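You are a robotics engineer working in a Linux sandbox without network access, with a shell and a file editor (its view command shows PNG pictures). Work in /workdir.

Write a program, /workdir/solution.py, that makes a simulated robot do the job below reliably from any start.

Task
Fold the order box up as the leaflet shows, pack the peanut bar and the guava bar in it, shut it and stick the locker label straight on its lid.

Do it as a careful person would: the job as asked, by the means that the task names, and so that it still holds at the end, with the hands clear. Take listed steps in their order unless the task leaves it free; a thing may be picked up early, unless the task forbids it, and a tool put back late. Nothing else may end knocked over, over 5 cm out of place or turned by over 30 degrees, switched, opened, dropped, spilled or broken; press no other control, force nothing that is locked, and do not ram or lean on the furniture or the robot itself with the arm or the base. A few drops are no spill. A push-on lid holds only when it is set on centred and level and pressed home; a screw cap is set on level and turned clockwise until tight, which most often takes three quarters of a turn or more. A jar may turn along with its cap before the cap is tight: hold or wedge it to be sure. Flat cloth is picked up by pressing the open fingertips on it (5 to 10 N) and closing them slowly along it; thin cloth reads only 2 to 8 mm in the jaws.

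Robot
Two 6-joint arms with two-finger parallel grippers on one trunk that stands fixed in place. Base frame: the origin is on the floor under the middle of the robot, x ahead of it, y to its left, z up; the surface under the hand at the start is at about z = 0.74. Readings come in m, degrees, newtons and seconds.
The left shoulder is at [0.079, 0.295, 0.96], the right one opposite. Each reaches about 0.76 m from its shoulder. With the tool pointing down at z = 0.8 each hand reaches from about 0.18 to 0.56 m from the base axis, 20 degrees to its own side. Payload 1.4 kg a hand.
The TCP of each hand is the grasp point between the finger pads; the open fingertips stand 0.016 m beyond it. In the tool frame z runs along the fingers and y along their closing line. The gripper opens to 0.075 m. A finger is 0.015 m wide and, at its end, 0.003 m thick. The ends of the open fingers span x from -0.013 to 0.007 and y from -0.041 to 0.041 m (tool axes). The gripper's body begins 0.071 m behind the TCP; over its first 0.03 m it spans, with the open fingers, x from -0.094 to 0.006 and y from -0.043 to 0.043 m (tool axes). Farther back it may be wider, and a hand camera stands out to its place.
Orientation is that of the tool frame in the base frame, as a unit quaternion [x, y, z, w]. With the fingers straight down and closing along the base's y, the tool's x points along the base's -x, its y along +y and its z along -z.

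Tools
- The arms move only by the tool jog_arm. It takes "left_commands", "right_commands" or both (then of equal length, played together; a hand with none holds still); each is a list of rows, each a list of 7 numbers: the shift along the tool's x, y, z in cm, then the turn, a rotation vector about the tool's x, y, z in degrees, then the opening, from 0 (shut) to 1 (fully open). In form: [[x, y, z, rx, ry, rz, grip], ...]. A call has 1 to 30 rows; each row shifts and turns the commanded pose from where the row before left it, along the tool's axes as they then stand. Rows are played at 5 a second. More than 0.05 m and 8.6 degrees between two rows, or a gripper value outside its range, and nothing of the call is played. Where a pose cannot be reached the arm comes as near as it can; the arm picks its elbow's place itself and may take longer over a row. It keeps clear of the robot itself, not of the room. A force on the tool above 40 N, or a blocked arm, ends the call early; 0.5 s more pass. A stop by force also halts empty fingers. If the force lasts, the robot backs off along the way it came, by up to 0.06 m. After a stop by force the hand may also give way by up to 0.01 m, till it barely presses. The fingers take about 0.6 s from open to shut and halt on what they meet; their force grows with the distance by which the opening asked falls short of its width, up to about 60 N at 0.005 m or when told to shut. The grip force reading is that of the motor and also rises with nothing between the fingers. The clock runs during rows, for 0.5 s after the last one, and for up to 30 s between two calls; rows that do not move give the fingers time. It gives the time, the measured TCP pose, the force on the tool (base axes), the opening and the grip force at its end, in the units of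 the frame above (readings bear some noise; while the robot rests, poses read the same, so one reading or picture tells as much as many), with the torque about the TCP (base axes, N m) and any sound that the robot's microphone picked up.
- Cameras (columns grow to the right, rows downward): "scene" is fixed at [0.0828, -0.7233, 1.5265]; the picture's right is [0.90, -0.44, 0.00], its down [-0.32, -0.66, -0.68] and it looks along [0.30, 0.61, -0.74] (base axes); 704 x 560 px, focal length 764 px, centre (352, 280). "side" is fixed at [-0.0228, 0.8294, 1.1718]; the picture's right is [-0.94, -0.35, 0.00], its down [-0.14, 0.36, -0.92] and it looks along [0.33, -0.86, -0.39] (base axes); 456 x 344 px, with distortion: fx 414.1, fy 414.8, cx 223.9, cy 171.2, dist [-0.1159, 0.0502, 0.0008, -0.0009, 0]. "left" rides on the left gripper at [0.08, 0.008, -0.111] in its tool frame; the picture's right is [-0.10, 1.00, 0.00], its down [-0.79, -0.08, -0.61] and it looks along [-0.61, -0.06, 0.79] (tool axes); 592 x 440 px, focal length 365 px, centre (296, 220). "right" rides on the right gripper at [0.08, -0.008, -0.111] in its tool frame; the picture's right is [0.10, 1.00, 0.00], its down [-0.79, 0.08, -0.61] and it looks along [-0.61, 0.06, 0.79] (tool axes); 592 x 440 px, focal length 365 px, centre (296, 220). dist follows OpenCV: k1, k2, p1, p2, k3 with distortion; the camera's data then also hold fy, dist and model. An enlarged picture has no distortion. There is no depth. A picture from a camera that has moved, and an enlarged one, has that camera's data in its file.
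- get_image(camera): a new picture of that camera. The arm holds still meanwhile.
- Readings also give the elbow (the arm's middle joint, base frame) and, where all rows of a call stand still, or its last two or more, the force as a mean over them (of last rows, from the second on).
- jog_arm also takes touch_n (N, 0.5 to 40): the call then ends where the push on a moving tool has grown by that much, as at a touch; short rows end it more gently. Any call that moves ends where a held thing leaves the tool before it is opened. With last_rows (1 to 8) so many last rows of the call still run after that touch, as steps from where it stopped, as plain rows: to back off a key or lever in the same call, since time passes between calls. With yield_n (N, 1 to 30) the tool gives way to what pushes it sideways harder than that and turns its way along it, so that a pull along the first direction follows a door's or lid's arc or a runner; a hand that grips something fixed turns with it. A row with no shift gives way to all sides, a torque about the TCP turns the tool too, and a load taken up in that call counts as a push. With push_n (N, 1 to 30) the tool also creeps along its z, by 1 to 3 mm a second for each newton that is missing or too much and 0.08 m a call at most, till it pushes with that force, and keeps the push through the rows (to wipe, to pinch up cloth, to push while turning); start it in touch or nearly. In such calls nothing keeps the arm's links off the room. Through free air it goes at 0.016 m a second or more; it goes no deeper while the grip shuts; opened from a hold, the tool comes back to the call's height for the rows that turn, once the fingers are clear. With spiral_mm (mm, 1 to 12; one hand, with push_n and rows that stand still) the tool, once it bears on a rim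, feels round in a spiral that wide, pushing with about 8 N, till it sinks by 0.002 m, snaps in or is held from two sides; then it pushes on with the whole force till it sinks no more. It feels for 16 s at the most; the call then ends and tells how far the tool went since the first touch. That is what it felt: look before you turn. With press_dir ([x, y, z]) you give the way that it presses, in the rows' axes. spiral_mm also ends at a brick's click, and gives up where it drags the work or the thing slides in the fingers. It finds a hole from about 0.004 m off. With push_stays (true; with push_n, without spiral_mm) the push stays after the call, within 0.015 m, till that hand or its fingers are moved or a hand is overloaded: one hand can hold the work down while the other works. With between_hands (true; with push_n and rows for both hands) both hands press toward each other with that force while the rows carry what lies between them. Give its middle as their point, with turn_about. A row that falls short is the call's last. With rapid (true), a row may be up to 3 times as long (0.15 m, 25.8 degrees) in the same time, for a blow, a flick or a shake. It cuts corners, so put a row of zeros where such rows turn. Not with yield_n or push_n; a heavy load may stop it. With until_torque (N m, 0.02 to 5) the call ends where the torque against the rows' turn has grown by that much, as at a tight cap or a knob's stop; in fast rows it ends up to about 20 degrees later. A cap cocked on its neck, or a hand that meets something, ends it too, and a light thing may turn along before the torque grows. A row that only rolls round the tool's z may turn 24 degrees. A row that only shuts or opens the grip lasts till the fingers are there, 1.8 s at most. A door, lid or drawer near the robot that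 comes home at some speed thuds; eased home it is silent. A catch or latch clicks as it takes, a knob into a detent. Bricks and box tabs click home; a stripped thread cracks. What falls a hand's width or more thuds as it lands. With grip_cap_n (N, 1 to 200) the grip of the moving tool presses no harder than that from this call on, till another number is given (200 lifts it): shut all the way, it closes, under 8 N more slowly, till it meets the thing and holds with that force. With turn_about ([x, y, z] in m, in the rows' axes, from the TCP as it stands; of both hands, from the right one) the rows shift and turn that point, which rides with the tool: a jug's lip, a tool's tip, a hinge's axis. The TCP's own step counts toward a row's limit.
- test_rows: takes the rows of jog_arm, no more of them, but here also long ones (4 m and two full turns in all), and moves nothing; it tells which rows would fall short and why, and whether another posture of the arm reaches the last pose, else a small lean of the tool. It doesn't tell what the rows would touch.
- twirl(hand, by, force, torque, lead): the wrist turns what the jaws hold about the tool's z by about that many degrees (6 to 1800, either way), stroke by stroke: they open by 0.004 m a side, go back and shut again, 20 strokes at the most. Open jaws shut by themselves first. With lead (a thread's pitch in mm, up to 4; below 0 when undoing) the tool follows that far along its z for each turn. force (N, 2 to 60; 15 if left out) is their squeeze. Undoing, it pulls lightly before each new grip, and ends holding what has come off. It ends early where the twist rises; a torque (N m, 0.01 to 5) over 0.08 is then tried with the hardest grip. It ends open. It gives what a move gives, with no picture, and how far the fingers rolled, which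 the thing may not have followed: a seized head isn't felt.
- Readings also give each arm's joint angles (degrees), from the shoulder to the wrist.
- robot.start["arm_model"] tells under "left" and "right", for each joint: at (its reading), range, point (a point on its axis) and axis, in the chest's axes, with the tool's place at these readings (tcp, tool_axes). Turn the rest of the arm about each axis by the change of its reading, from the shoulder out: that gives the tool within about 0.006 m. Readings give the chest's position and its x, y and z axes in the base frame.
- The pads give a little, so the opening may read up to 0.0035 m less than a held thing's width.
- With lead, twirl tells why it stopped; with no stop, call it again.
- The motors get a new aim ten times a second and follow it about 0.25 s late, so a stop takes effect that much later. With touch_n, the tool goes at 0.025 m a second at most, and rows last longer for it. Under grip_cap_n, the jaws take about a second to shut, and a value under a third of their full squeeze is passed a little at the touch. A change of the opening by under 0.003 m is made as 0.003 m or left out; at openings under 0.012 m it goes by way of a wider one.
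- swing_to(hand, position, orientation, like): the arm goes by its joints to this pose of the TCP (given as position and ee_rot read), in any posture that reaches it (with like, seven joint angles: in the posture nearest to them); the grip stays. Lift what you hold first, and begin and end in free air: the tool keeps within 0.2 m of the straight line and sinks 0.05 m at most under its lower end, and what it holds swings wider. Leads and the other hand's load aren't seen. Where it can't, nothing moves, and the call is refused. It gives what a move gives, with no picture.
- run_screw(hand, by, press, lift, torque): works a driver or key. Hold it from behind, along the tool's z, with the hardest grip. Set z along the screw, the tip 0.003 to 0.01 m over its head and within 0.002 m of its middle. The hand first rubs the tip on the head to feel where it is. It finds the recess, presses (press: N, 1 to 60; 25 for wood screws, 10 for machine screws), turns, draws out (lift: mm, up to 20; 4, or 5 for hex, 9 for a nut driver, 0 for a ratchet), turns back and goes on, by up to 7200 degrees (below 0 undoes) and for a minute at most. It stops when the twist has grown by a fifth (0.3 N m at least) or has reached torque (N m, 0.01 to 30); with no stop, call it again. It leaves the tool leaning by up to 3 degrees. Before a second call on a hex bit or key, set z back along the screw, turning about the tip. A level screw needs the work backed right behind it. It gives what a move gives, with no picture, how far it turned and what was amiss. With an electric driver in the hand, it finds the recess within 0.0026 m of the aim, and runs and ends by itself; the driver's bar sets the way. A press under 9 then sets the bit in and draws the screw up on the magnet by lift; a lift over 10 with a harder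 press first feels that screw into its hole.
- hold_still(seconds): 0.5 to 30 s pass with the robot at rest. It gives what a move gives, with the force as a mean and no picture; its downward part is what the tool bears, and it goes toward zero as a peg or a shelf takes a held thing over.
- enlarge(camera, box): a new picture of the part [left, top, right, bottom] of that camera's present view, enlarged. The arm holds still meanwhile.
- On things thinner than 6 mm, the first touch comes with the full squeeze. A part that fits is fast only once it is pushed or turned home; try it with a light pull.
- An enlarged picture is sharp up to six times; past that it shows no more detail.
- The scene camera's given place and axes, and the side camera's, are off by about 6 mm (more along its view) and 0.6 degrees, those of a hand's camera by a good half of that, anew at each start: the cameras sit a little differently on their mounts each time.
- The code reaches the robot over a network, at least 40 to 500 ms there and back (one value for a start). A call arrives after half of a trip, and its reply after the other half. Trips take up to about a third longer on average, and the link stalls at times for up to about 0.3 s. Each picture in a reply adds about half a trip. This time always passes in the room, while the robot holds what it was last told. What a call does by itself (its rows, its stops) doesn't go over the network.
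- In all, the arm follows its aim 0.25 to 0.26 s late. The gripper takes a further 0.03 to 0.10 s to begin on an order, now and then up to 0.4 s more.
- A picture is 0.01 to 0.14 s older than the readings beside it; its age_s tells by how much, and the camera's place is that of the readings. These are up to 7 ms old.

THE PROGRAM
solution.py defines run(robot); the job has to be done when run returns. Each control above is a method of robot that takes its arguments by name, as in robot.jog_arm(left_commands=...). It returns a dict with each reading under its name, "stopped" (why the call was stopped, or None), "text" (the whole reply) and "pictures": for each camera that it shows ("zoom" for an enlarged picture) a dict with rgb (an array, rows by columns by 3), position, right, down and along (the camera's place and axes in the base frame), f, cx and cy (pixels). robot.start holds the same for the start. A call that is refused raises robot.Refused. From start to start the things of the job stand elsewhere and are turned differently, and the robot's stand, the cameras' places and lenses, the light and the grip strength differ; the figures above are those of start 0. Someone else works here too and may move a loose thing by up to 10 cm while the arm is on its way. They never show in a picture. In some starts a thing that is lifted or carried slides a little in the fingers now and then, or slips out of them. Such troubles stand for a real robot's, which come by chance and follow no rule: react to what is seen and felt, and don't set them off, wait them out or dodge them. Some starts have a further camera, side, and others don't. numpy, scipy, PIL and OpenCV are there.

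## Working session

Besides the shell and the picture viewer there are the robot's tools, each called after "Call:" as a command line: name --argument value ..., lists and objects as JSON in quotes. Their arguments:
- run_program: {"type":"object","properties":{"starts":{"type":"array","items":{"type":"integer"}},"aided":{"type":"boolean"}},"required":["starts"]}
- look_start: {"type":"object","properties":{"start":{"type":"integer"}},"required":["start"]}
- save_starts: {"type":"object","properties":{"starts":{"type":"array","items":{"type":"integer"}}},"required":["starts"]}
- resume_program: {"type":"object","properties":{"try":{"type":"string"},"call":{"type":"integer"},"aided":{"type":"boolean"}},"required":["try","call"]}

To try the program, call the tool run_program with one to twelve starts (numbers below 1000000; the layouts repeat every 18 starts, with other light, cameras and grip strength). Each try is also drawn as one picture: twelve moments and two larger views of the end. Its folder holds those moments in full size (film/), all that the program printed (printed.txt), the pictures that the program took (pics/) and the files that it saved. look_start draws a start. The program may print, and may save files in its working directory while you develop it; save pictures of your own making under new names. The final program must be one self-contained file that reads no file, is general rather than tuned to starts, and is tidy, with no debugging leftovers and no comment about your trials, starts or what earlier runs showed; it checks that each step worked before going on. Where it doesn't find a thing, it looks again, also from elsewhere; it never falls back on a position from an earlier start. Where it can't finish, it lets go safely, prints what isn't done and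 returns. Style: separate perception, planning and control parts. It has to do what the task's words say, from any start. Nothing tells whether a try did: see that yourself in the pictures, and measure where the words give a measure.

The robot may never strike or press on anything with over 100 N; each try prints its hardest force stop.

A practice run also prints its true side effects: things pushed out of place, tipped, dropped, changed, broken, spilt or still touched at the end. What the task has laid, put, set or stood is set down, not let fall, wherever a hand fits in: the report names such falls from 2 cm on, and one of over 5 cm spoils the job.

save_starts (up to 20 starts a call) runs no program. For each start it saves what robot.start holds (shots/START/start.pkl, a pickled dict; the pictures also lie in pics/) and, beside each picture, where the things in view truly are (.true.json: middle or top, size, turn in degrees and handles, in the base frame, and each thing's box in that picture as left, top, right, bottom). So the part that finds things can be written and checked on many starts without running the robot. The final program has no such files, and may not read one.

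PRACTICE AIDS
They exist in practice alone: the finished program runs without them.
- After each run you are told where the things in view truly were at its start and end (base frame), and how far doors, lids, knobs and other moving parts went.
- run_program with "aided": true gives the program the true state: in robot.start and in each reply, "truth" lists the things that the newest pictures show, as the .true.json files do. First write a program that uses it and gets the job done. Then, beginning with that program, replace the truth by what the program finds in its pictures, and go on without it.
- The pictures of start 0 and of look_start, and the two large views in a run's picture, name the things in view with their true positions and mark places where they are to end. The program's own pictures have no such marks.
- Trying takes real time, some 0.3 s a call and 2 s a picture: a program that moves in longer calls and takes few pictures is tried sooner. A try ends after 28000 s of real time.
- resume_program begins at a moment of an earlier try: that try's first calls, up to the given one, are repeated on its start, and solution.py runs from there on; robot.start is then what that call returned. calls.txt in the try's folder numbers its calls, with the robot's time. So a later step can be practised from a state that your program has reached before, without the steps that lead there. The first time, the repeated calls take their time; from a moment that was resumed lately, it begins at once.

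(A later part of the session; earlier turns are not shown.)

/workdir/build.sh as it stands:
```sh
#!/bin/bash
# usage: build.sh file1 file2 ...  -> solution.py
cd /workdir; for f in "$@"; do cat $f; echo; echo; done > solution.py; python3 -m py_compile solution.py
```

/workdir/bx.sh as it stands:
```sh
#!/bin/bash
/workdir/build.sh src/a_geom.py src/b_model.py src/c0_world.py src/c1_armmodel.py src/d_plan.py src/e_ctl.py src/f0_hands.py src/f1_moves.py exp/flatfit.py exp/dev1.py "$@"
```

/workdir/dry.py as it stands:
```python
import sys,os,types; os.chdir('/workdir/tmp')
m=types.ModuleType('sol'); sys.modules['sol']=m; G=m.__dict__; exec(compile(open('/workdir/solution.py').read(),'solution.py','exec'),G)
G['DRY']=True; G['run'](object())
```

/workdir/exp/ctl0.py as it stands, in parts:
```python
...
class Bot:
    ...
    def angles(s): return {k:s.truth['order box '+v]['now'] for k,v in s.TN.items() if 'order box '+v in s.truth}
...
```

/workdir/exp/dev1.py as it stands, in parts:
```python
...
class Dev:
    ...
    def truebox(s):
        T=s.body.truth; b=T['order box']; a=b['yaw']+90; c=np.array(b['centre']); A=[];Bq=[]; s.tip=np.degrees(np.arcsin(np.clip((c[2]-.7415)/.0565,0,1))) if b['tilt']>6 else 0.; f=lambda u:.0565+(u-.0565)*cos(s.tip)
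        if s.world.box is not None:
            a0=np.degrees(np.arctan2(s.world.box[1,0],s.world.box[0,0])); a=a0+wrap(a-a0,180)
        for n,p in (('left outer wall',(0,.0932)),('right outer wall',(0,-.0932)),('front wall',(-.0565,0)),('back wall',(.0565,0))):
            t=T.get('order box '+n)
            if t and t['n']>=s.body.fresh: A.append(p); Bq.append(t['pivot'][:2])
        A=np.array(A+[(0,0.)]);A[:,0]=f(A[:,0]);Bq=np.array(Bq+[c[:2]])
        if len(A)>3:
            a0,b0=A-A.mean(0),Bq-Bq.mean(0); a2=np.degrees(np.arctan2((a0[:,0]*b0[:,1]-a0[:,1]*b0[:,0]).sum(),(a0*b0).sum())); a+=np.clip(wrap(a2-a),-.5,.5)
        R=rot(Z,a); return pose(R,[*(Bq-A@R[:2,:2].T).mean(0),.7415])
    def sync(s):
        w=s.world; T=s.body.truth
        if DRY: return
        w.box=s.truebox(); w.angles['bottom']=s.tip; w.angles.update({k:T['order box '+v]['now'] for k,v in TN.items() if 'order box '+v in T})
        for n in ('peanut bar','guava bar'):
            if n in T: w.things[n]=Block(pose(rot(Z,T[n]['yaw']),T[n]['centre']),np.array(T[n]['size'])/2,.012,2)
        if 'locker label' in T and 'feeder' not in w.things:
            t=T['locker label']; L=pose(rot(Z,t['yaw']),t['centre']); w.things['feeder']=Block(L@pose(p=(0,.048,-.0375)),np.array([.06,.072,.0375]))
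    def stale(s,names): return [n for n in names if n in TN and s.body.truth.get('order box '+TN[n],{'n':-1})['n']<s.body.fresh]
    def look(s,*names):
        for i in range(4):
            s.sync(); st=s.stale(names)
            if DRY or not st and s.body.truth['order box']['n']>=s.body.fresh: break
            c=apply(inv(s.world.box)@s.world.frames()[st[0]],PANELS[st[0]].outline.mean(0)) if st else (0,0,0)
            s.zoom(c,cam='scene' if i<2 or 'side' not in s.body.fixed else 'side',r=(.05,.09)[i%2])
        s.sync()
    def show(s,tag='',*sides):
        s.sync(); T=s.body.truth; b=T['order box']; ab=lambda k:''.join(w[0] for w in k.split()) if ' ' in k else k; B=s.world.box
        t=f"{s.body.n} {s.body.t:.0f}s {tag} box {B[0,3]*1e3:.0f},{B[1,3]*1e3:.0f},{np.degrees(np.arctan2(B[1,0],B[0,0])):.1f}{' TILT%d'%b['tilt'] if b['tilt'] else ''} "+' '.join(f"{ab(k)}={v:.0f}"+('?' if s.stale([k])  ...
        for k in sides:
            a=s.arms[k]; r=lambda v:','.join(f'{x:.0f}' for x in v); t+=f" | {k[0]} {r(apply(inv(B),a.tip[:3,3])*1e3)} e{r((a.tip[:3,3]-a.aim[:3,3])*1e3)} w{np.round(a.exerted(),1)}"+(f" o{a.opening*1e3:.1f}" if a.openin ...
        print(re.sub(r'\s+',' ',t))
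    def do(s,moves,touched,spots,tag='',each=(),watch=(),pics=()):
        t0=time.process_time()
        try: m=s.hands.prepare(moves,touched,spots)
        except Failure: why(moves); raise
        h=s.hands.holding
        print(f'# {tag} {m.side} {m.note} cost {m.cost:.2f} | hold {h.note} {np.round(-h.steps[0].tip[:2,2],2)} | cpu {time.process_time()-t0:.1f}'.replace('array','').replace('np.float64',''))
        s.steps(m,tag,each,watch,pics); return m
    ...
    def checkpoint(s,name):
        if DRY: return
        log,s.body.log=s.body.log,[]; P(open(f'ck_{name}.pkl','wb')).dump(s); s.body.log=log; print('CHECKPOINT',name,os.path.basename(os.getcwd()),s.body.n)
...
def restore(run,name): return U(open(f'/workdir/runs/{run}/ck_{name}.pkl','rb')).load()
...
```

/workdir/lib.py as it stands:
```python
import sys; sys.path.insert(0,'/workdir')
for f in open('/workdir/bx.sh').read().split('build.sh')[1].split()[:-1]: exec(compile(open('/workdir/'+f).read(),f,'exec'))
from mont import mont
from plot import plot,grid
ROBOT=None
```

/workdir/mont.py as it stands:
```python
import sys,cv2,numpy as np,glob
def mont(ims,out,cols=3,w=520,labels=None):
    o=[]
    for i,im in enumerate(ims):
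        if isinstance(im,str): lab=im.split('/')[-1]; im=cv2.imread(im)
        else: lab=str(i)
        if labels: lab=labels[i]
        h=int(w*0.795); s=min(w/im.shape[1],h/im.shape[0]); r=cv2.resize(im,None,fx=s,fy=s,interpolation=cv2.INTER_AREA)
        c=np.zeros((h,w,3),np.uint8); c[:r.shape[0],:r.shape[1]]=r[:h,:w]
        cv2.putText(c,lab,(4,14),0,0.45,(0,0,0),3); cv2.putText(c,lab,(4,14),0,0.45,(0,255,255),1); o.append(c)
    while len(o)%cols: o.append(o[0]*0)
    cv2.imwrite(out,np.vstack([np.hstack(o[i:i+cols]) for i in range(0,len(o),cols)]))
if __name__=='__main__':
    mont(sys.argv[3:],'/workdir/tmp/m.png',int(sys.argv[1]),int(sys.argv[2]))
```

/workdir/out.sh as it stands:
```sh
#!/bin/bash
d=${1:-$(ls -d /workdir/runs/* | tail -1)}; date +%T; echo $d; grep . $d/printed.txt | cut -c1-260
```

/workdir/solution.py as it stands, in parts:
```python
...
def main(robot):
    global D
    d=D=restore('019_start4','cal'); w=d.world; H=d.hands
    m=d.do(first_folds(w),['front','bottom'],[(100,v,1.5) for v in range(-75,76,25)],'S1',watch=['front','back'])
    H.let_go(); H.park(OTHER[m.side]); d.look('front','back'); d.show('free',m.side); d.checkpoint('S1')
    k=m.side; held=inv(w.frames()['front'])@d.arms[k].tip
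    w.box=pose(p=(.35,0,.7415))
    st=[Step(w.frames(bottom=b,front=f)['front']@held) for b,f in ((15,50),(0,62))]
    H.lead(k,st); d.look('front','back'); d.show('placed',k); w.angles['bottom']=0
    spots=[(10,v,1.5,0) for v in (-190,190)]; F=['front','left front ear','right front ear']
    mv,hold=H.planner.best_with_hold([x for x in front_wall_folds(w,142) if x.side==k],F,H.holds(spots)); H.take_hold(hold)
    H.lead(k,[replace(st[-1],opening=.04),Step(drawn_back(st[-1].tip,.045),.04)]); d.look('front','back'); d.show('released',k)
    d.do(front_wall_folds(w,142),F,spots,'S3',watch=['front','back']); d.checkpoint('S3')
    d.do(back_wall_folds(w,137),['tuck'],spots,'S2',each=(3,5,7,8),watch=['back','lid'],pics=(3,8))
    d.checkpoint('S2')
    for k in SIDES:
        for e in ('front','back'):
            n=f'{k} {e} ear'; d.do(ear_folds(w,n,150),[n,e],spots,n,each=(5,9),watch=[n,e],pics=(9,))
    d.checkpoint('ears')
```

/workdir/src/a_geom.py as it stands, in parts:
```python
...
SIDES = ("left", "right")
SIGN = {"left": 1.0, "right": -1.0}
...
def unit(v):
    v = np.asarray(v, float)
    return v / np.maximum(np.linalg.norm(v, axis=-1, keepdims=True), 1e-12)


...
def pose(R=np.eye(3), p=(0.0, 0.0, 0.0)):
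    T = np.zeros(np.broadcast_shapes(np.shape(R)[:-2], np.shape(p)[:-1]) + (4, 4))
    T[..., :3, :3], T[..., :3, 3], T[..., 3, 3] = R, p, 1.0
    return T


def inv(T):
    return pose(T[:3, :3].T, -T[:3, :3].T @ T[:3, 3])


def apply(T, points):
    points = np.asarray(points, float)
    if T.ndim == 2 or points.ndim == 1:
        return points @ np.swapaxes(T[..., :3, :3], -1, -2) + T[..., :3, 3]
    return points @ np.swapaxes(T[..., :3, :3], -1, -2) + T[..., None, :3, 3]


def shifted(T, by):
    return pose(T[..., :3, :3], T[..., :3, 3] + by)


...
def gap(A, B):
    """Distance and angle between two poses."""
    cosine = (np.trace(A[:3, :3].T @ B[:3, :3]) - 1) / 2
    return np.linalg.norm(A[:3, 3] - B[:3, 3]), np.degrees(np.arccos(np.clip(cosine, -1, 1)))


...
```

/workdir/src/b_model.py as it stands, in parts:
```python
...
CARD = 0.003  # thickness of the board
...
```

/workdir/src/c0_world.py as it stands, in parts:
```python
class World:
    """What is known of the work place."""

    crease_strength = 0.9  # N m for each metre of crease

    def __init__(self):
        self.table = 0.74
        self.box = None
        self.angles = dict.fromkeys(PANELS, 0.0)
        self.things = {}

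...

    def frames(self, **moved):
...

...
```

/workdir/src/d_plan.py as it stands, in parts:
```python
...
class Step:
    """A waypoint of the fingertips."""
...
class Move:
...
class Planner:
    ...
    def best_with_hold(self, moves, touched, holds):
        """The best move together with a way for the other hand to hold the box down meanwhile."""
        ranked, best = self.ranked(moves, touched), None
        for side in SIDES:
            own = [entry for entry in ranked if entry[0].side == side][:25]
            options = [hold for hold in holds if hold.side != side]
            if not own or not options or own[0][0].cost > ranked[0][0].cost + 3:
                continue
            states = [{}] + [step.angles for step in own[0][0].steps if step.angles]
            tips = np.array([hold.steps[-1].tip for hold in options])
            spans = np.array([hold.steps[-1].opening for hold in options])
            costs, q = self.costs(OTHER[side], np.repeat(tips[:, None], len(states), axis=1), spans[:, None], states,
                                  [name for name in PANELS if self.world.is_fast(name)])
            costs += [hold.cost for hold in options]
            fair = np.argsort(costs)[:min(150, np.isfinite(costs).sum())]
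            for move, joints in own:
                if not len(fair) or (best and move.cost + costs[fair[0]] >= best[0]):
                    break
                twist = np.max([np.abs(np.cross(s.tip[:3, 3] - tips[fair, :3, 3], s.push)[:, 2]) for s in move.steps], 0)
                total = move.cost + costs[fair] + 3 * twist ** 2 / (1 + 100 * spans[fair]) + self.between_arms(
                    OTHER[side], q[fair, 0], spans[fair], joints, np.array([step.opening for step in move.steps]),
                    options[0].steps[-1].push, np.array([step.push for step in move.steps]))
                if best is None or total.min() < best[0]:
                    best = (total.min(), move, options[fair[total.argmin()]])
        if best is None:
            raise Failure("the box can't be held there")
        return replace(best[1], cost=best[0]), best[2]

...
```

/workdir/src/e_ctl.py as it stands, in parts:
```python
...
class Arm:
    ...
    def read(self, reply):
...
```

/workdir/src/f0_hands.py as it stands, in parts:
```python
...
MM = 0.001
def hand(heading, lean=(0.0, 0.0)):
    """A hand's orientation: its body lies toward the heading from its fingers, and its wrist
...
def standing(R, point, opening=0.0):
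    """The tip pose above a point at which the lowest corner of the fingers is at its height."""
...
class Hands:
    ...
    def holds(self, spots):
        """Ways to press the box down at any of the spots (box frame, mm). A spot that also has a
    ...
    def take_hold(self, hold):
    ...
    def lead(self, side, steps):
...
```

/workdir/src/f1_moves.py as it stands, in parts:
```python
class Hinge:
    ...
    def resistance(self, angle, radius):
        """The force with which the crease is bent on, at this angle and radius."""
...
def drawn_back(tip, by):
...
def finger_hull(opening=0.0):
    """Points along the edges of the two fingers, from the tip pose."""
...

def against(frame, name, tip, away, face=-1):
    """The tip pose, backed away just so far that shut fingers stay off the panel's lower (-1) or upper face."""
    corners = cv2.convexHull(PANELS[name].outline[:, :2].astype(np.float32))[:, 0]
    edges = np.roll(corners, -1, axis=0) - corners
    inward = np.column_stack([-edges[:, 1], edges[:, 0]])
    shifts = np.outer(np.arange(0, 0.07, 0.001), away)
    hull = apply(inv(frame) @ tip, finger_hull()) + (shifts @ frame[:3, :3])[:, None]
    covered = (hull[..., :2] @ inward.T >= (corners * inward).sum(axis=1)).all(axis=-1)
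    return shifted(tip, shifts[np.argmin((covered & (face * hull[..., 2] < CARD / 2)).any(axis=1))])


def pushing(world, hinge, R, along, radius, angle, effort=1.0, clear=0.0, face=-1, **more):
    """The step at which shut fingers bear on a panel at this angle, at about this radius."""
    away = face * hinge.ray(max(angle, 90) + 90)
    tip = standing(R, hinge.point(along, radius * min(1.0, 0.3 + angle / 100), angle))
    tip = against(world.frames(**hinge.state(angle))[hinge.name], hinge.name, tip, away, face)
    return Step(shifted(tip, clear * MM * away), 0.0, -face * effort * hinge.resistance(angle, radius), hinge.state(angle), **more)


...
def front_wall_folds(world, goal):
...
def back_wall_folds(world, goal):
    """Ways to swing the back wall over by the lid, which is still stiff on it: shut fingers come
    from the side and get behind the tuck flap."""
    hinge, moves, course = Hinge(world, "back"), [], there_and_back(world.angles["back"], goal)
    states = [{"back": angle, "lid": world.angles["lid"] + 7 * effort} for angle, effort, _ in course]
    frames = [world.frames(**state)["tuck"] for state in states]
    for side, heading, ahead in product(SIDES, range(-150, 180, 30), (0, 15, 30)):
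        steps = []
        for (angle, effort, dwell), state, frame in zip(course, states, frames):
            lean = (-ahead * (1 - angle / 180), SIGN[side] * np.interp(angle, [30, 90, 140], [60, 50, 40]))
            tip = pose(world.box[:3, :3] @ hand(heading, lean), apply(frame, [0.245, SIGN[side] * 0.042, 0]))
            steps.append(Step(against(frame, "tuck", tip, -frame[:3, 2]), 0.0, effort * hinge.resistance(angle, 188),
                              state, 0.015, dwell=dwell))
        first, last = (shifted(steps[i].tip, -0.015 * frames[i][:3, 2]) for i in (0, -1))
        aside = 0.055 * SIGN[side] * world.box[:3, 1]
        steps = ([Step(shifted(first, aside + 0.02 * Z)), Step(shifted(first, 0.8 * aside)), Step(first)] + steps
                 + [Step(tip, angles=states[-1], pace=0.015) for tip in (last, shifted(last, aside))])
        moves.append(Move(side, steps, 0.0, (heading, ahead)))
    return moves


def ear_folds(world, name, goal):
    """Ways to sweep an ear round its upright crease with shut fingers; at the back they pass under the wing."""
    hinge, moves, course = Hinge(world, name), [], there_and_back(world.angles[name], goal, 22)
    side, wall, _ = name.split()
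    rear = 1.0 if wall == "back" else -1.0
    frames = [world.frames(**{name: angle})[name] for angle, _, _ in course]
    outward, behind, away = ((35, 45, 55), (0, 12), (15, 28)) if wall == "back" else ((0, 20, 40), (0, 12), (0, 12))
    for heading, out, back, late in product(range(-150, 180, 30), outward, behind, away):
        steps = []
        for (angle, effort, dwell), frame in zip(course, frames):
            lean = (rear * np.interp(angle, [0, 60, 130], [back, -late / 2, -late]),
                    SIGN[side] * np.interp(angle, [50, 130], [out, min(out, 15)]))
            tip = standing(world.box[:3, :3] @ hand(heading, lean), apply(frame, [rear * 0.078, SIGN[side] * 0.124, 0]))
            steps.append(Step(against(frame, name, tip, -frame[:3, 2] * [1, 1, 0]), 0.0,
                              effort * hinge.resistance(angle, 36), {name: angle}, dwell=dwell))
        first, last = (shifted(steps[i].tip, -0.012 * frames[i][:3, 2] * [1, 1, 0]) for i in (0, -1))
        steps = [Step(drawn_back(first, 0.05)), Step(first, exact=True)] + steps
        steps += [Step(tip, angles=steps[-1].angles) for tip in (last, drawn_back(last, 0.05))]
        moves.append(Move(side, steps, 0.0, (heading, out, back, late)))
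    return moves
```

Call:
resume_program --try "019_start4" --call 37 --aided true

```text
start 4: the program ran to its end; ended at 327 s after 95 calls; force stops 0; side effects: ob box left inner is still touched; picture: runs/036_start4/film.png
truly, at the start (base frame, m): order box middle [0.365, 0.065, 0.741], turned -96.0 degrees; peanut bar middle [0.58, 0.353, 0.748], turned 123.0 degrees; order box inside top [0.369, 0.064, 0.743], turned -96.0 degrees; guava bar middle [0.319, 0.309, 0.748], turned 105.0 degrees; locker label middle [0.524, -0.265, 0.815], turned -123.0 degrees; order box right front ear middle [0.269, -0.04, 0.741], turned to -0.0 degrees (shut 90.0, open 0.0); order box right outer wall middle [0.352, -0.057, 0.741], turned to -0.0 degrees (shut 90.0, open 0.0); order box right wall top middle [0.348, -0.089, 0.741], turned to 0.0 degrees (shut 90.0, open 0.0); order box right inner wall middle [0.345, -0.121, 0.741], turned to 0.0 degrees (shut 90.0, open 0.0); order box front wall middle [0.281, 0.074, 0.741], turned to 0.0 degrees (shut 90.0, open 0.0); order box left front ear middle [0.294, 0.188, 0.741], turned to -0.0 degrees (shut 90.0, open 0.0); order box left inner wall middle [0.386, 0.25, 0.741], turned to 0.0 degrees (shut 90.0, open 0.0); order box left wall top middle [0.382, 0.219, 0.741], turned to 0.0 degrees (shut 90.0, open 0.0); order box left outer wall middle [0.379, 0.186, 0.741], turned to -0.0 degrees (shut 90.0, open 0.0); order box right back ear middle [0.436, -0.059, 0.741], turned to 0.0 degrees (shut 90.0, open 0.0); order box back wall middle [0.45, 0.055, 0.741], turned to -0.0 degrees (shut 90.0, open 0.0)
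truly, at the end (base frame, m): order box middle [0.374, 0.002, 0.742], turned -94.0 degrees; peanut bar middle [0.58, 0.353, 0.748], turned 123.0 degrees; order box inside top [0.378, 0.002, 0.743], turned -94.0 degrees; guava bar middle [0.319, 0.309, 0.748], turned 105.0 degrees; locker label middle [0.524, -0.265, 0.815], turned -123.0 degrees; order box left inner wall middle [0.389, 0.188, 0.741], turned to 0.4 degrees (shut 90.0, open 0.0); order box left wall top middle [0.386, 0.157, 0.741], turned to -0.4 degrees (shut 90.0, open 0.0); order box right wall top middle [0.362, -0.152, 0.742], turned to -0.0 degrees (shut 90.0, open 0.0); order box right outer wall middle [0.364, -0.12, 0.742], turned to 0.0 degrees (shut 90.0, open 0.0); order box left outer wall middle [0.384, 0.124, 0.742], turned to -0.0 degrees (shut 90.0, open 0.0); order box right inner wall middle [0.359, -0.184, 0.742], turned to 0.1 degrees (shut 90.0, open 0.0); order box right back ear middle [0.431, -0.117, 0.767], turned to -1.3 degrees (shut 90.0, open 0.0); order box right front ear middle [0.312, -0.084, 0.779], turned to 88.5 degrees (shut 90.0, open 0.0); order box left back ear middle [0.448, 0.112, 0.768], turned to 1.2 degrees (shut 90.0, open 0.0); order box right lid wing middle [0.461, -0.108, 0.849], turned to -0.2 degrees (shut 90.0, open 0.0); order box left front ear middle [0.326, 0.103, 0.778], turned to 74.7 degrees (shut 90.0, open 0.0)
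truly, parts that move: order box right front ear turns from 90 (shut) to 0 (open) degrees: -0 at the start, -0 to 148.7 on the way, 88.5 at the end; order box right outer wall turns from 90 (shut) to 0 (open) degrees: -0 at the start, -0.3 to 3.9 on the way, 0 at the end; order box right wall top turns from 90 (shut) to 0 (open) degrees: 0 at the start, -0.3 to 6.1 on the way, -0 at the end; order box right inner wall turns from 90 (shut) to 0 (open) degrees: 0 at the start, 0 to 4.8 on the way, 0.1 at the end; order box front wall turns from 90 (shut) to 0 (open) degrees: 0 at the start, 0 to 97.6 on the way, 49.8 at the end; order box left front ear turns from 90 (shut) to 0 (open) degrees: -0 at the start, -0 to 149.5 on the way, 74.7 at the end; order box left inner wall turns from 90 (shut) to 0 (open) degrees: 0 at the start, 0 to 0.9 on the way, 0.4 at the end; order box left wall top turns from 90 (shut) to 0 (open) degrees: 0 at the start, -0.4 to 1.2 on the way, -0.4 at the end
```

```bash
cd /workdir && ./out.sh
```

```text
06:53:12
/workdir/runs/036_start4
# S1 left (30, 1) cost 1.54 | hold (100, -50, 1.5) [ 0.24 -0.24] | cpu 2.4
48 117s S126 box 364,65,-6.2 TILT37 front=48 back=36 lid=1 bottom=38 | l -36,27,99 e1,-3,0 w[ 0.1 0.2 -0.3] o2.3
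50 124s free box 365,66,-6.5 TILT37 front=48 back=36 bottom=38 | l -36,27,100 e1,-3,1 w[ 0.1 0.2 -0.5] o2.3
CHECKPOINT S1 036_start4 50
51 128s placed box 354,0,-0.4 front=60 back=30 | l -76,23,28 e1,-3,1 w[ 0.2 0.2 -0.4] o2.3
54 138s released box 355,1,-0.4 front=46 back=30 | l -98,23,67 e1,-3,1 w[ 0.2 0. -0.4] o40.3
# S3 left (-90, (-12, 0), 40) cost 0.27 | hold (10, -190, 1.5, 0) [-0. -0.] | cpu 0.3
58 161s S312 box 372,2,-4.8 front=57 back=29 | l -105,29,86 e0,-1,1 w[ 0.2 0.1 -0.6]
CHECKPOINT S3 036_start4 58
# S2 left (-90, 15) cost 0.26 | hold (10, -190, 1.5, 0) [-0.03 -0.34] | cpu 0.2
68 178s S23 box 365,0,-5.0 TILT13 front=57? back=23 lid=-2 ro=2 rt=6 ri=5 bottom=36 | l 244,59,106 e18,12,13 w[-0.9 -3.3 -1.5]
69 181s S25 box 369,2,-5.0 TILT10 front=57? back=55 lid=6 ro=2 rt=5 ri=3 bottom=25 | l 159,50,183 e12,6,13 w[-0.9 -2.4 -2.4]
70 183s S27 box 370,2,-5.0 TILT7 front=57? back=102 lid=8 rbe=-2 ro=2 rt=3 ri=2 bottom=17 | l 15,44,183 e1,1,-1 w[-1. -0.1 -0.1]
72 185s S28 box 372,2,-5.0 front=55 back=102? lid=7 rbe=-1 | l -44,42,160 e0,0,0 w[-0.6 -0. -0.7]
75 203s S214 box 372,3,-5.0 front=55? back=78 lid=1 lbe=-1 rbe=-1 | l 145,98,173 e1,1,1 w[ 0. -0.5 -0.4]
CHECKPOINT S2 036_start4 75
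# left front ear left (-90, 0, 0, 0) cost -0.27 | hold (10, -190, 1.5, 0) [-0.03 -0.34] | cpu 0.3
78 212s left front ear5 box 376,3,-5.7 front=83 back=78? lid=1? lfe=12 lbe=-1 rbe=-1 | l -66,131,34 e-6,-1,-1 w[ 1.1 -1.1 -0. ]
81 225s left front ear9 box 376,3,-5.7 front=55 back=78? lid=1? lfe=150 lbe=-1 rbe=-1 | l -52,67,26 e-2,2,-1 w[-1. -1.2 -0.3]
86 230s left front ear14 box 376,3,-6.0 front=55? back=78? lid=1? lfe=75 lbe=-1 rbe=-1 | l -49,133,88 e3,1,1 w[-0.4 -0.4 -0.5]
# left back ear left (60, 45, 0, 28) cost -0.01 | hold (10, -190, 1.5, 0) [-0.03 -0.34] | cpu 0.1
93 244s left back ear5 box 373,3,-5.0 TILT1 front=55? back=78? lid=1? lfe=75 lbe=11 lo=-3 lt=1 rbe=-1 | l 46,111,42 e7,-1,8 w[-0.5 -2.2 -1.9]
96 256s left back ear9 box 374,2,-5.2 TILT4 front=55? back=127 lid=1? lfe=75 lbe=5 lw=17 lo=-2 rbe=-5 ro=4 | l 56,86,33 e15,22,7 w[ 5.6 -8.5 -10.6]
101 260s left back ear14 box 372,3,-5.0 front=55? back=127? lid=1? lfe=75 lbe=1 lw=6 rbe=-1 | l 23,140,73 e2,-1,1 w[-0.7 1.2 0.7]
# right front ear right (-60, 20, 0, 12) cost 8.33 | hold (10, 190, 1.5, 0) [-0. -0.] | cpu 0.2
107 279s right front ear5 box 373,3,-4.8 front=70 back=127? lid=1? lfe=75 lbe=1 lw=6? rfe=55 rbe=-1 | r -48,-110,44 e1,5,5 w[ 0.6 0.8 -1.7]
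110 291s right front ear9 box 373,3,-4.8 front=50 back=127? lid=1? lfe=75 lbe=1 lw=6? rfe=149 rbe=-1 | r -53,-65,31 e-2,-2,-0 w[-0.5 1.4 -1.5]
115 295s right front ear14 box 373,3,-5.0 front=50? back=127? lid=1? lfe=75 lbe=1 lw=6? rfe=88 rbe=-1 | r -34,-131,90 e3,0,2 w[-0.2 1.1 -1.7]
# right back ear right (-30, 35, 0, 15) cost 6.35 | hold (10, 190, 1.5, 0) [-0. -0.] | cpu 0.2
124 309s right back ear5 box 373,3,-5.0 front=50? back=127? lid=1? lfe=75 lbe=1 lw=6? rfe=88 rbe=-1 | r 18,-108,7 e-3,4,5 w[ 0.9 2.1 -3.3]
127 321s right back ear9 box 373,3,-4.9 TILT4 front=50? back=72 lid=1? lfe=75 lbe=1 lw=6? lo=2 lt=1 rfe=88 rbe=-1 | r 19,-80,18 e11,-4,9 w[ 1.6 3.1 -5.7]
132 325s right back ear14 box 374,2,-4.0 front=50? back=72? lid=1? lfe=75 lbe=1 lw=6? rfe=88 rbe=-1 | r 11,-135,46 e4,0,3 w[ 0.2 1.2 -1.9]
CHECKPOINT ears 036_start4 132
```

```bash
cd /workdir && python3 - <<'E'
exec(open('/workdir/lib.py').read())
d=restore('036_start4','S2')
for n in ('order box left back ear','order box lid','order box'): print(d.body.truth[n])
E
```

```text
{'name': 'order box left back ear', 'centre': [0.444, 0.112, 0.768], 'handles': [[0.445, 0.131, 0.765]], 'moves': 'turns', 'axis': [0.21, -0.02, 0.98], 'pivot': [0.442, 0.087, 0.771], 'now': -1.4, 'shut_open': [90.0, 0.0], 'n': 75}
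{'name': 'order box lid', 'centre': [0.45, -0.004, 0.852], 'moves': 'turns', 'axis': [-0.08, -1.0, 0.0], 'pivot': [0.44, -0.003, 0.798], 'now': 1.3, 'shut_open': [90.0, 0.0], 'n': 75}
{'name': 'order box', 'centre': [0.372, 0.002, 0.742], 'size': [0.186, 0.113, 0.003], 'yaw': -95.0, 'tilt': 0, 'foot_top_z': [0.74, 0.743], 'n': 75}
```

```bash
cd /workdir && python3 - <<'E'
p='exp/dev1.py'; s=open(p).read()
s=s.replace("""        w.box=s.truebox(); w.angles""","""        w.box=s.truebox()
        for e,g in (('front',-1),('back',1)):
            for k in SIDES:
                t=T.get(f'order box {k} {e} ear'); o=T.get(f'order box {e} wall')
                if t and o and t['n']>o['n'] and not s.tip and abs(t['axis'][2])>.1:
                    a=np.array(t['axis'])*np.sign(t['axis'][2]); o.update(n=t['n'],now=np.degrees(np.arctan2(a[2],g*a@w.box[:3,0])),pivot=apply(w.box,[g*.0565,0,0]))
        w.angles""")
s=s.replace("if b['tilt']>6 else 0.;","if b['tilt']>6 and not getattr(s,'flat',0) else 0.;")
open(p,'w').write(s)
p='src/d_plan.py'; s=open(p).read()
s=s.replace("3 * twist ** 2 / (1 + 100 * spans[fair])","(twist / (0.35 + 3 * spans[fair])) ** 4")
open(p,'w').write(s)
p='src/f1_moves.py'; s=open(p).read()
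s=s.replace("""        steps = []
        for (angle, effort, dwell), state, frame in""","""        steps, cost = [], 0.0
        for (angle, effort, dwell), state, frame in""")
s=s.replace("""                              state, 0.015, dwell=dwell))
""","""                              state, 0.015, dwell=dwell))
            cost = max(cost, (gap(tip, steps[-1].tip)[0] / 0.03) ** 2)
""")
s=s.replace("Move(side, steps, 0.0, (heading, ahead))","Move(side, steps, cost, (heading, ahead))")
a=s.index("    outward, behind, away = ")
s=s[:a]+'''    for heading, out, late in product(range(-150, 180, 30), (25, 35, 45), (10, 20, 30)):
        steps, cost = [], 0.0
        for (angle, effort, dwell), frame in zip(course, frames):
            lean = (rear * np.interp(angle, [0, 75, 130], [24, 0, -late]), SIGN[side] * np.interp(angle, [70, 130], [out, 22]))
            point = apply(frame, [rear * 0.068, SIGN[side] * 0.128, 0])
            point[2] = min(point[2], world.table + 0.018)
            tip = standing(world.box[:3, :3] @ hand(heading, lean), point)
            steps.append(Step(against(frame, name, tip, -frame[:3, 2] * [1, 1, 0]), 0.0,
                              effort * hinge.resistance(angle, 38), {name: angle}, dwell=dwell))
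            cost = max(cost, (gap(tip, steps[-1].tip)[0] / 0.02) ** 2)
        first, last = (shifted(steps[i].tip, -0.012 * frames[i][:3, 2] * [1, 1, 0]) for i in (0, -1))
        steps = [Step(drawn_back(first, 0.06)), Step(first, exact=True)] + steps
        steps += [Step(tip, angles=steps[-1].angles) for tip in (last, drawn_back(last, 0.06))]
        moves.append(Move(side, steps, cost, (heading, out, late)))
    return moves
'''
open(p,'w').write(s)
E
cat > exp/e17.py <<'E'
def main(robot):
    global D
    d=D=restore('036_start4','S1'); w=d.world; H=d.hands
    k='left'; held=inv(w.frames()['front'])@d.arms[k].tip
    w.box=pose(p=(.35,0,.7415))
    st=[Step(w.frames(bottom=b,front=f)['front']@held) for b,f in ((15,50),(0,62))]
    H.lead(k,st); d.flat=1; d.look('front','back'); d.show('placed',k); w.angles['bottom']=0
    spots=[(10,v,1.5,0) for v in (-190,190)]; F=['front','left front ear','right front ear']; sp2=[(25,v,1.5,90) for v in (-100,-50,50,100)]
    mv,hold=H.planner.best_with_hold([x for x in front_wall_folds(w,142) if x.side==k],F,H.holds(sp2)); H.take_hold(hold)
    H.lead(k,[replace(st[-1],opening=.04),Step(drawn_back(st[-1].tip,.045),.04)]); d.look('front','back'); d.show('released',k)
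    d.do(front_wall_folds(w,142),F,sp2,'S3',watch=['front','back']); d.checkpoint('S3')
    d.do(back_wall_folds(w,139),['tuck'],spots,'S2',each=(3,5,7,8),watch=['back','lid'],pics=(3,8))
    d.checkpoint('S2')
    for k in SIDES:
        for e in ('front','back'):
            n=f'{k} {e} ear'; d.do(ear_folds(w,n,150),[n,e],spots+[(0,v,1.5,90) for v in (-100,100)],n,each=(3,5,9),watch=[n,e],pics=(9,))
    d.checkpoint('ears')
E
./bx.sh exp/e17.py; python3 dry.py | grep -v "^[0-9]"
```

```text
# S3 left (-90, (-12, 25), 40) cost 0.91 | hold (25, -50, 1.5, 90) [-0. -0.] | cpu 0.7
# S2 left (-90, 0) cost 1.42 | hold (10, -190, 1.5, 0) [ 0.   -0.34] | cpu 0.3
# left front ear left (-90, 25, 10) cost 5.13 | hold (10, -190, 1.5, 0) [ 0.   -0.34] | cpu 0.2
# left back ear left (-90, 35, 10) cost 5.65 | hold (10, -190, 1.5, 0) [ 0.   -0.34] | cpu 0.1
  why 5 right (90, 25, 10) step 0 [ 45. -18.  76.  -3.   1. -45.] shelf 0 13
  why 5 right (90, 25, 20) step 0 [ 45. -18.  76.  -3.   1. -45.] shelf 0 13
  why 5 right (90, 25, 30) step 0 [ 45. -18.  76.  -3.   1. -45.] shelf 0 13
EXC Failure('no arm reaches there') [('main', 1251), ('do', 1178), ('prepare', 794), ('best_with_hold', 503), ('ranked', 484)]
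```

Call:
resume_program --try "036_start4" --call 50 --aided true

```text
start 4: the program ran to its end; ended at 231 s after 29 calls; force stops 0; side effects: ob box right inner is still touched; picture: runs/037_start4/film.png
truly, at the start (base frame, m): order box middle [0.365, 0.065, 0.741], turned -96.0 degrees; peanut bar middle [0.58, 0.353, 0.748], turned 123.0 degrees; order box inside top [0.369, 0.064, 0.743], turned -96.0 degrees; guava bar middle [0.319, 0.309, 0.748], turned 105.0 degrees; locker label middle [0.524, -0.265, 0.815], turned -123.0 degrees; order box right front ear middle [0.269, -0.04, 0.741], turned to -0.0 degrees (shut 90.0, open 0.0); order box right outer wall middle [0.352, -0.057, 0.741], turned to -0.0 degrees (shut 90.0, open 0.0); order box right wall top middle [0.348, -0.089, 0.741], turned to 0.0 degrees (shut 90.0, open 0.0); order box right inner wall middle [0.345, -0.121, 0.741], turned to 0.0 degrees (shut 90.0, open 0.0); order box front wall middle [0.281, 0.074, 0.741], turned to 0.0 degrees (shut 90.0, open 0.0); order box left front ear middle [0.294, 0.188, 0.741], turned to -0.0 degrees (shut 90.0, open 0.0); order box left inner wall middle [0.386, 0.25, 0.741], turned to 0.0 degrees (shut 90.0, open 0.0); order box left wall top middle [0.382, 0.219, 0.741], turned to 0.0 degrees (shut 90.0, open 0.0); order box left outer wall middle [0.379, 0.186, 0.741], turned to -0.0 degrees (shut 90.0, open 0.0); order box right back ear middle [0.436, -0.059, 0.741], turned to 0.0 degrees (shut 90.0, open 0.0); order box back wall middle [0.45, 0.055, 0.741], turned to -0.0 degrees (shut 90.0, open 0.0)
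truly, at the end (base frame, m): order box middle [0.365, 0.002, 0.742], turned -93.0 degrees; peanut bar middle [0.58, 0.353, 0.748], turned 123.0 degrees; order box inside top [0.369, 0.001, 0.743], turned -93.0 degrees; guava bar middle [0.319, 0.309, 0.748], turned 105.0 degrees; locker label middle [0.524, -0.265, 0.815], turned -123.0 degrees; order box right inner wall middle [0.355, -0.185, 0.741], turned to 0.1 degrees (shut 90.0, open 0.0); order box right wall top middle [0.357, -0.153, 0.741], turned to -0.1 degrees (shut 90.0, open 0.0); order box left front ear middle [0.315, 0.118, 0.77], turned to 12.2 degrees (shut 90.0, open 0.0); order box right outer wall middle [0.358, -0.121, 0.742], turned to 0.0 degrees (shut 90.0, open 0.0); order box left wall top middle [0.373, 0.156, 0.742], turned to 1.2 degrees (shut 90.0, open 0.0); order box left outer wall middle [0.371, 0.124, 0.742], turned to -0.2 degrees (shut 90.0, open 0.0); order box left inner wall middle [0.374, 0.188, 0.743], turned to 1.3 degrees (shut 90.0, open 0.0); order box right back ear middle [0.421, -0.116, 0.768], turned to -1.2 degrees (shut 90.0, open 0.0); order box right front ear middle [0.298, -0.11, 0.769], turned to -1.3 degrees (shut 90.0, open 0.0); order box left back ear middle [0.433, 0.113, 0.769], turned to -1.2 degrees (shut 90.0, open 0.0); order box left lid wing middle [0.448, 0.101, 0.853], turned to 0.0 degrees (shut 90.0, open 0.0)
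truly, parts that move: order box right front ear turns from 90 (shut) to 0 (open) degrees: -0 at the start, -6.3 to -0 on the way, -1.3 at the end; order box right outer wall turns from 90 (shut) to 0 (open) degrees: -0 at the start, -0 to 2.4 on the way, 0 at the end; order box right wall top turns from 90 (shut) to 0 (open) degrees: 0 at the start, -0.1 to 5.6 on the way, -0.1 at the end; order box right inner wall turns from 90 (shut) to 0 (open) degrees: 0 at the start, 0 to 4.2 on the way, 0.1 at the end; order box front wall turns from 90 (shut) to 0 (open) degrees: 0 at the start, 0 to 137.8 on the way, 112.3 at the end; order box left front ear turns from 90 (shut) to 0 (open) degrees: -0 at the start, -6.3 to 29.5 on the way, 12.2 at the end; order box left inner wall turns from 90 (shut) to 0 (open) degrees: 0 at the start, 0 to 1.3 on the way, 1.3 at the end; order box left wall top turns from 90 (shut) to 0 (open) degrees: 0 at the start, 0 to 3.8 on the way, 1.2 at the end
```

```bash
cd /workdir && ./out.sh
```

```text
06:58:15
/workdir/runs/037_start4
51 128s placed box 354,0,-0.4 front=60 back=30 | l -76,22,28 e1,-3,1 w[ 0.1 0.2 -0.3] o2.3
54 139s released box 355,1,-0.5 front=46 back=30 | l -98,22,67 e1,-3,1 w[-0. 0.2 -0.3] o40.3
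# S3 left (-90, (-12, 25), 40) cost 0.34 | hold (25, -50, 1.5, 90) [ 0.17 -0.  ] | cpu 0.4
58 162s S312 box 355,1,-0.7 front=82 back=30 | l -84,38,89 e2,-2,2 w[-0.2 0. -0.4]
CHECKPOINT S3 037_start4 58
# S2 left (-60, 15) cost 1.57 | hold (10, -190, 1.5, 0) [-0.   -0.34] | cpu 0.2
64 178s S23 box 356,-1,-1.0 TILT12 front=81 back=26 lid=-1 ro=2 rt=6 ri=4 | l 232,59,97 e13,13,3 w[-1. -2.6 -1. ]
65 181s S25 box 356,-1,-1.0 TILT10 front=81 back=55 lid=6 ro=2 rt=5 ri=3 | l 152,47,180 e7,3,10 w[-1.1 -1.6 -1.8]
66 184s S27 box 356,1,-1.0 front=81 back=103 lid=8 rbe=-1 | l 7,42,182 e-1,-0,-1 w[-0.9 0.6 0.3]
68 186s S28 box 356,1,-1.0 front=82 back=122 lid=8 rbe=-1 | l -49,41,158 e-0,-0,0 w[-0.5 -0.1 -0.7]
71 203s S214 box 356,1,-0.8 front=81 back=79 lid=1 lbe=-1 rbe=-1 | l 147,97,172 e1,0,1 w[-0. -0.1 -0.1]
CHECKPOINT S2 037_start4 71
# left front ear left (-90, 25, 10) cost 6.27 | hold (10, -190, 1.5, 0) [-0.   -0.34] | cpu 0.1
74 212s left front ear3 box 357,1,-0.9 front=86 back=79 lid=1? lfe=16 lbe=-1 rbe=-1 | l -51,125,19 e4,-4,2 w[-0.5 0.6 2.4]
75 213s left front ear5 box 358,1,-1.2 TILT2 front=104 back=79 lid=1? lfe=30 lbe=-1 lo=-6 lt=3 li=1 rbe=-1 ro=2 | l -38,123,19 e-4,2,-0 w[ 1.2 -2. -1.3]
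78 226s left front ear9 box 357,1,-0.9 TILT1 front=112 back=78 lid=1? lfe=12 lbe=-1 lo=-4 lt=3 li=1 rfe=-1 rbe=-1 | l -57,109,21 e-23,48,4 w[ 0.2 -8.3 -8.5]
79 230s left front ear14 box 365,2,-2.8 front=81 back=78 lid=1? lfe=12 lbe=-1 lt=1 li=1 rfe=-1 rbe=-1 | l -36,140,76 e1,-3,2 w[ 0.3 0.2 -1. ]
  why -8 left (90, 35, 10) step 0 [ -1.  74. -48.  92. -33. -80.] shelf 0 78
  why -8 left (90, 35, 20) step 0 [ -1.  74. -48.  92. -33. -80.] shelf 0 78
  why -8 left (90, 35, 30) step 0 [ -1.  74. -48.  92. -33. -80.] shelf 0 78
EXC Failure('no arm reaches there') [('main', 1251), ('do', 1178), ('prepare', 794), ('best_with_hold', 503), ('ranked', 484)]
```

```bash
cd /workdir && python3 - <<'E'
p='src/f1_moves.py'; s=open(p).read()
s=s.replace('''stay off the panel's lower (-1) or upper face."""''','''stay off the panel's lower (-1) or
    upper face; and the point of the blank at which they then touch it."""''')
s=s.replace("""    return shifted(tip, shifts[np.argmin((covered & (face * hull[..., 2] < CARD / 2)).any(axis=1))])
""","""    sunk = np.where(covered, CARD / 2 - face * hull[..., 2], -1.0)
    free = np.argmin(np.r_[sunk.max(axis=1)[:-1] > 0, False])
    last = max(free - 1, 0)
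    return shifted(tip, shifts[free]), hull[last, sunk[last] > sunk[last].max() - 0.002].mean(axis=0)
""")
s=s.replace("hinge.name, tip, away, face)\n","hinge.name, tip, away, face)[0]\n")
s=s.replace('-frame[:3, 2]), 0.0, effort','-frame[:3, 2])[0], 0.0, effort')
a=s.index("    for heading, out, late in product")
s=s[:a]+'''    for heading, rolling, out, early in product(range(-150, 180, 30), (0, 0.6), (20, 35, 48), (0, 12, 24)):
        steps, cost = [], 0.0
        for (angle, effort, dwell), frame in zip(course, frames):
            lean = (rear * np.interp(angle, [0, 75, 130], [early, 0, -17 - 8 * rear]),
                    SIGN[side] * np.interp(angle, [70, 130], [out, 20]))
            R = world.box[:3, :3] @ hand(heading + rear * SIGN[side] * rolling * min(angle, 100), lean)
            ray = unit(hinge.ray(angle) * [1, 1, 0])
            point = apply(frame, [rear * 0.066, SIGN[side] * 0.09, 0]) + ray * (0.039 - (FINGER_END @ R.T @ ray).min())
            point[2] = world.table + 0.012
            tip, touch = against(frame, name, standing(R, point), -unit(frame[:3, 2] * [1, 1, 0]))
            height, radius = abs(touch[0]) / MM - 56.5, max(abs(touch[1]) / MM - 90, 15)
            steps.append(Step(tip, 0.0, effort * hinge.resistance(angle, radius), {name: angle}, dwell=dwell))
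            cost = max(cost, (height / radius / np.interp(angle, [40, 110], [0.55, 1.1])) ** 3)
        first, last = (shifted(steps[i].tip, -0.012 * frames[i][:3, 2] * [1, 1, 0]) for i in (0, -1))
        clear = 0.035 * (Z + SIGN[side] * world.box[:3, 1])
        steps = [Step(shifted(first, clear)), Step(first, exact=True)] + steps
        steps += [Step(tip, angles=steps[-1].angles) for tip in (last, shifted(last, clear))]
        moves.append(Move(side, steps, cost, (heading, rolling, out, early, round(cost, 2))))
    return moves
'''
s=s.replace("def against(","FINGER_END = finger_hull()[finger_hull()[:, 2] == 0]\n\n\ndef against(")
s=s.replace("np.arange(0, 0.07, 0.001)","np.arange(0, 0.05, 0.001)")
open(p,'w').write(s)
E
cat > exp/e17.py <<'E'
def main(robot):
    global D
    d=D=restore('037_start4','S3'); w=d.world; H=d.hands
    spots=[(10,v,1.5,0) for v in (-190,190)]
    d.do(back_wall_folds(w,141),['tuck'],spots,'S2',each=(3,5,9),watch=['back','lid'])
    d.checkpoint('S2')
    for k in SIDES:
        for e in ('front','back'):
            n=f'{k} {e} ear'; d.do(ear_folds(w,n,150),[n,e],spots+[(0,v,1.5,90) for v in (-100,100)],n,each=(3,5,9),watch=[n,e],pics=(9,))
    d.checkpoint('ears')
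E
./bx.sh exp/e17.py; time python3 dry.py | grep -v "^[0-9]"
```

```text
# S2 left (30, 15) cost 2.24 | hold (10, -190, 1.5, 0) [-0.   -0.34] | cpu 0.3
# left front ear left (-120, 0, 48, 0, (0.69)) cost 1.56 | hold (10, -190, 1.5, 0) [-0.   -0.34] | cpu 0.2
# left back ear left (-60, 0, 48, 0, (0.95)) cost 2.89 | hold (10, -190, 1.5, 0) [-0.   -0.34] | cpu 0.1
# right front ear right (120, 0, 48, 0, (0.69)) cost 1.78 | hold (10, 190, 1.5, 0) [-0. -0.] | cpu 0.3
# right back ear right (60, 0, 48, 0, (1.18)) cost 3.20 | hold (10, 190, 1.5, 0) [-0. -0.] | cpu 0.1
real	0m3.931s
user	0m4.560s
sys	0m0.112s
```

Call:
resume_program --try "037_start4" --call 58 --aided true

```text
start 4: the program ran to its end; ended at 326 s after 44 calls; force stops 0; side effects: ob box is still touched; picture: runs/038_start4/film.png
truly, at the start (base frame, m): order box middle [0.365, 0.065, 0.741], turned -96.0 degrees; peanut bar middle [0.58, 0.353, 0.748], turned 123.0 degrees; order box inside top [0.369, 0.064, 0.743], turned -96.0 degrees; guava bar middle [0.319, 0.309, 0.748], turned 105.0 degrees; locker label middle [0.524, -0.265, 0.815], turned -123.0 degrees; order box right front ear middle [0.269, -0.04, 0.741], turned to -0.0 degrees (shut 90.0, open 0.0); order box right outer wall middle [0.352, -0.057, 0.741], turned to -0.0 degrees (shut 90.0, open 0.0); order box right wall top middle [0.348, -0.089, 0.741], turned to 0.0 degrees (shut 90.0, open 0.0); order box right inner wall middle [0.345, -0.121, 0.741], turned to 0.0 degrees (shut 90.0, open 0.0); order box front wall middle [0.281, 0.074, 0.741], turned to 0.0 degrees (shut 90.0, open 0.0); order box left front ear middle [0.294, 0.188, 0.741], turned to -0.0 degrees (shut 90.0, open 0.0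); order box left inner wall middle [0.386, 0.25, 0.741], turned to 0.0 degrees (shut 90.0, open 0.0); order box left wall top middle [0.382, 0.219, 0.741], turned to 0.0 degrees (shut 90.0, open 0.0); order box left outer wall middle [0.379, 0.186, 0.741], turned to -0.0 degrees (shut 90.0, open 0.0); order box right back ear middle [0.436, -0.059, 0.741], turned to 0.0 degrees (shut 90.0, open 0.0); order box back wall middle [0.45, 0.055, 0.741], turned to -0.0 degrees (shut 90.0, open 0.0)
truly, at the end (base frame, m): order box middle [0.356, 0.001, 0.741], turned -91.0 degrees; peanut bar middle [0.58, 0.353, 0.748], turned 123.0 degrees; order box inside top [0.36, 0.001, 0.743], turned -91.0 degrees; guava bar middle [0.319, 0.309, 0.748], turned 105.0 degrees; locker label middle [0.524, -0.265, 0.815], turned -123.0 degrees; order box left outer wall middle [0.357, 0.123, 0.742], turned to 0.0 degrees (shut 90.0, open 0.0); order box left front ear middle [0.319, 0.096, 0.774], turned to 79.6 degrees (shut 90.0, open 0.0); order box left back ear middle [0.402, 0.094, 0.777], turned to 82.2 degrees (shut 90.0, open 0.0); order box left wall top middle [0.357, 0.156, 0.742], turned to -0.0 degrees (shut 90.0, open 0.0); order box right wall top middle [0.354, -0.154, 0.742], turned to -0.1 degrees (shut 90.0, open 0.0); order box right inner wall middle [0.353, -0.186, 0.741], turned to 0.1 degrees (shut 90.0, open 0.0); order box right outer wall middle [0.354, -0.122, 0.742], turned to 0.0 degrees (shut 90.0, open 0.0); order box right back ear middle [0.422, -0.115, 0.767], turned to 1.0 degrees (shut 90.0, open 0.0); order box left inner wall middle [0.358, 0.187, 0.742], turned to -0.0 degrees (shut 90.0, open 0.0); order box right front ear middle [0.317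, -0.089, 0.774], turned to 89.3 degrees (shut 90.0, open 0.0); order box right lid wing middle [0.457, -0.104, 0.846], turned to -0.6 degrees (shut 90.0, open 0.0)
truly, parts that move: order box right front ear turns from 90 (shut) to 0 (open) degrees: -0 at the start, -6.3 to 150.1 on the way, 89.3 at the end; order box right outer wall turns from 90 (shut) to 0 (open) degrees: -0 at the start, -0 to 2.3 on the way, 0 at the end; order box right wall top turns from 90 (shut) to 0 (open) degrees: 0 at the start, -0.1 to 1.8 on the way, -0.1 at the end; order box right inner wall turns from 90 (shut) to 0 (open) degrees: 0 at the start, 0 to 1.8 on the way, 0.1 at the end; order box front wall turns from 90 (shut) to 0 (open) degrees: 0 at the start, 0 to 137.8 on the way, 78.3 at the end; order box left front ear turns from 90 (shut) to 0 (open) degrees: -0 at the start, -6.3 to 149.7 on the way, 79.6 at the end; order box left inner wall turns from 90 (shut) to 0 (open) degrees: 0 at the start, 0 to 0 on the way, -0 at the end; order box left wall top turns from 90 (shut) to 0 (open) degrees: 0 at the start, 0 to 0 on the way, -0 at the end
```

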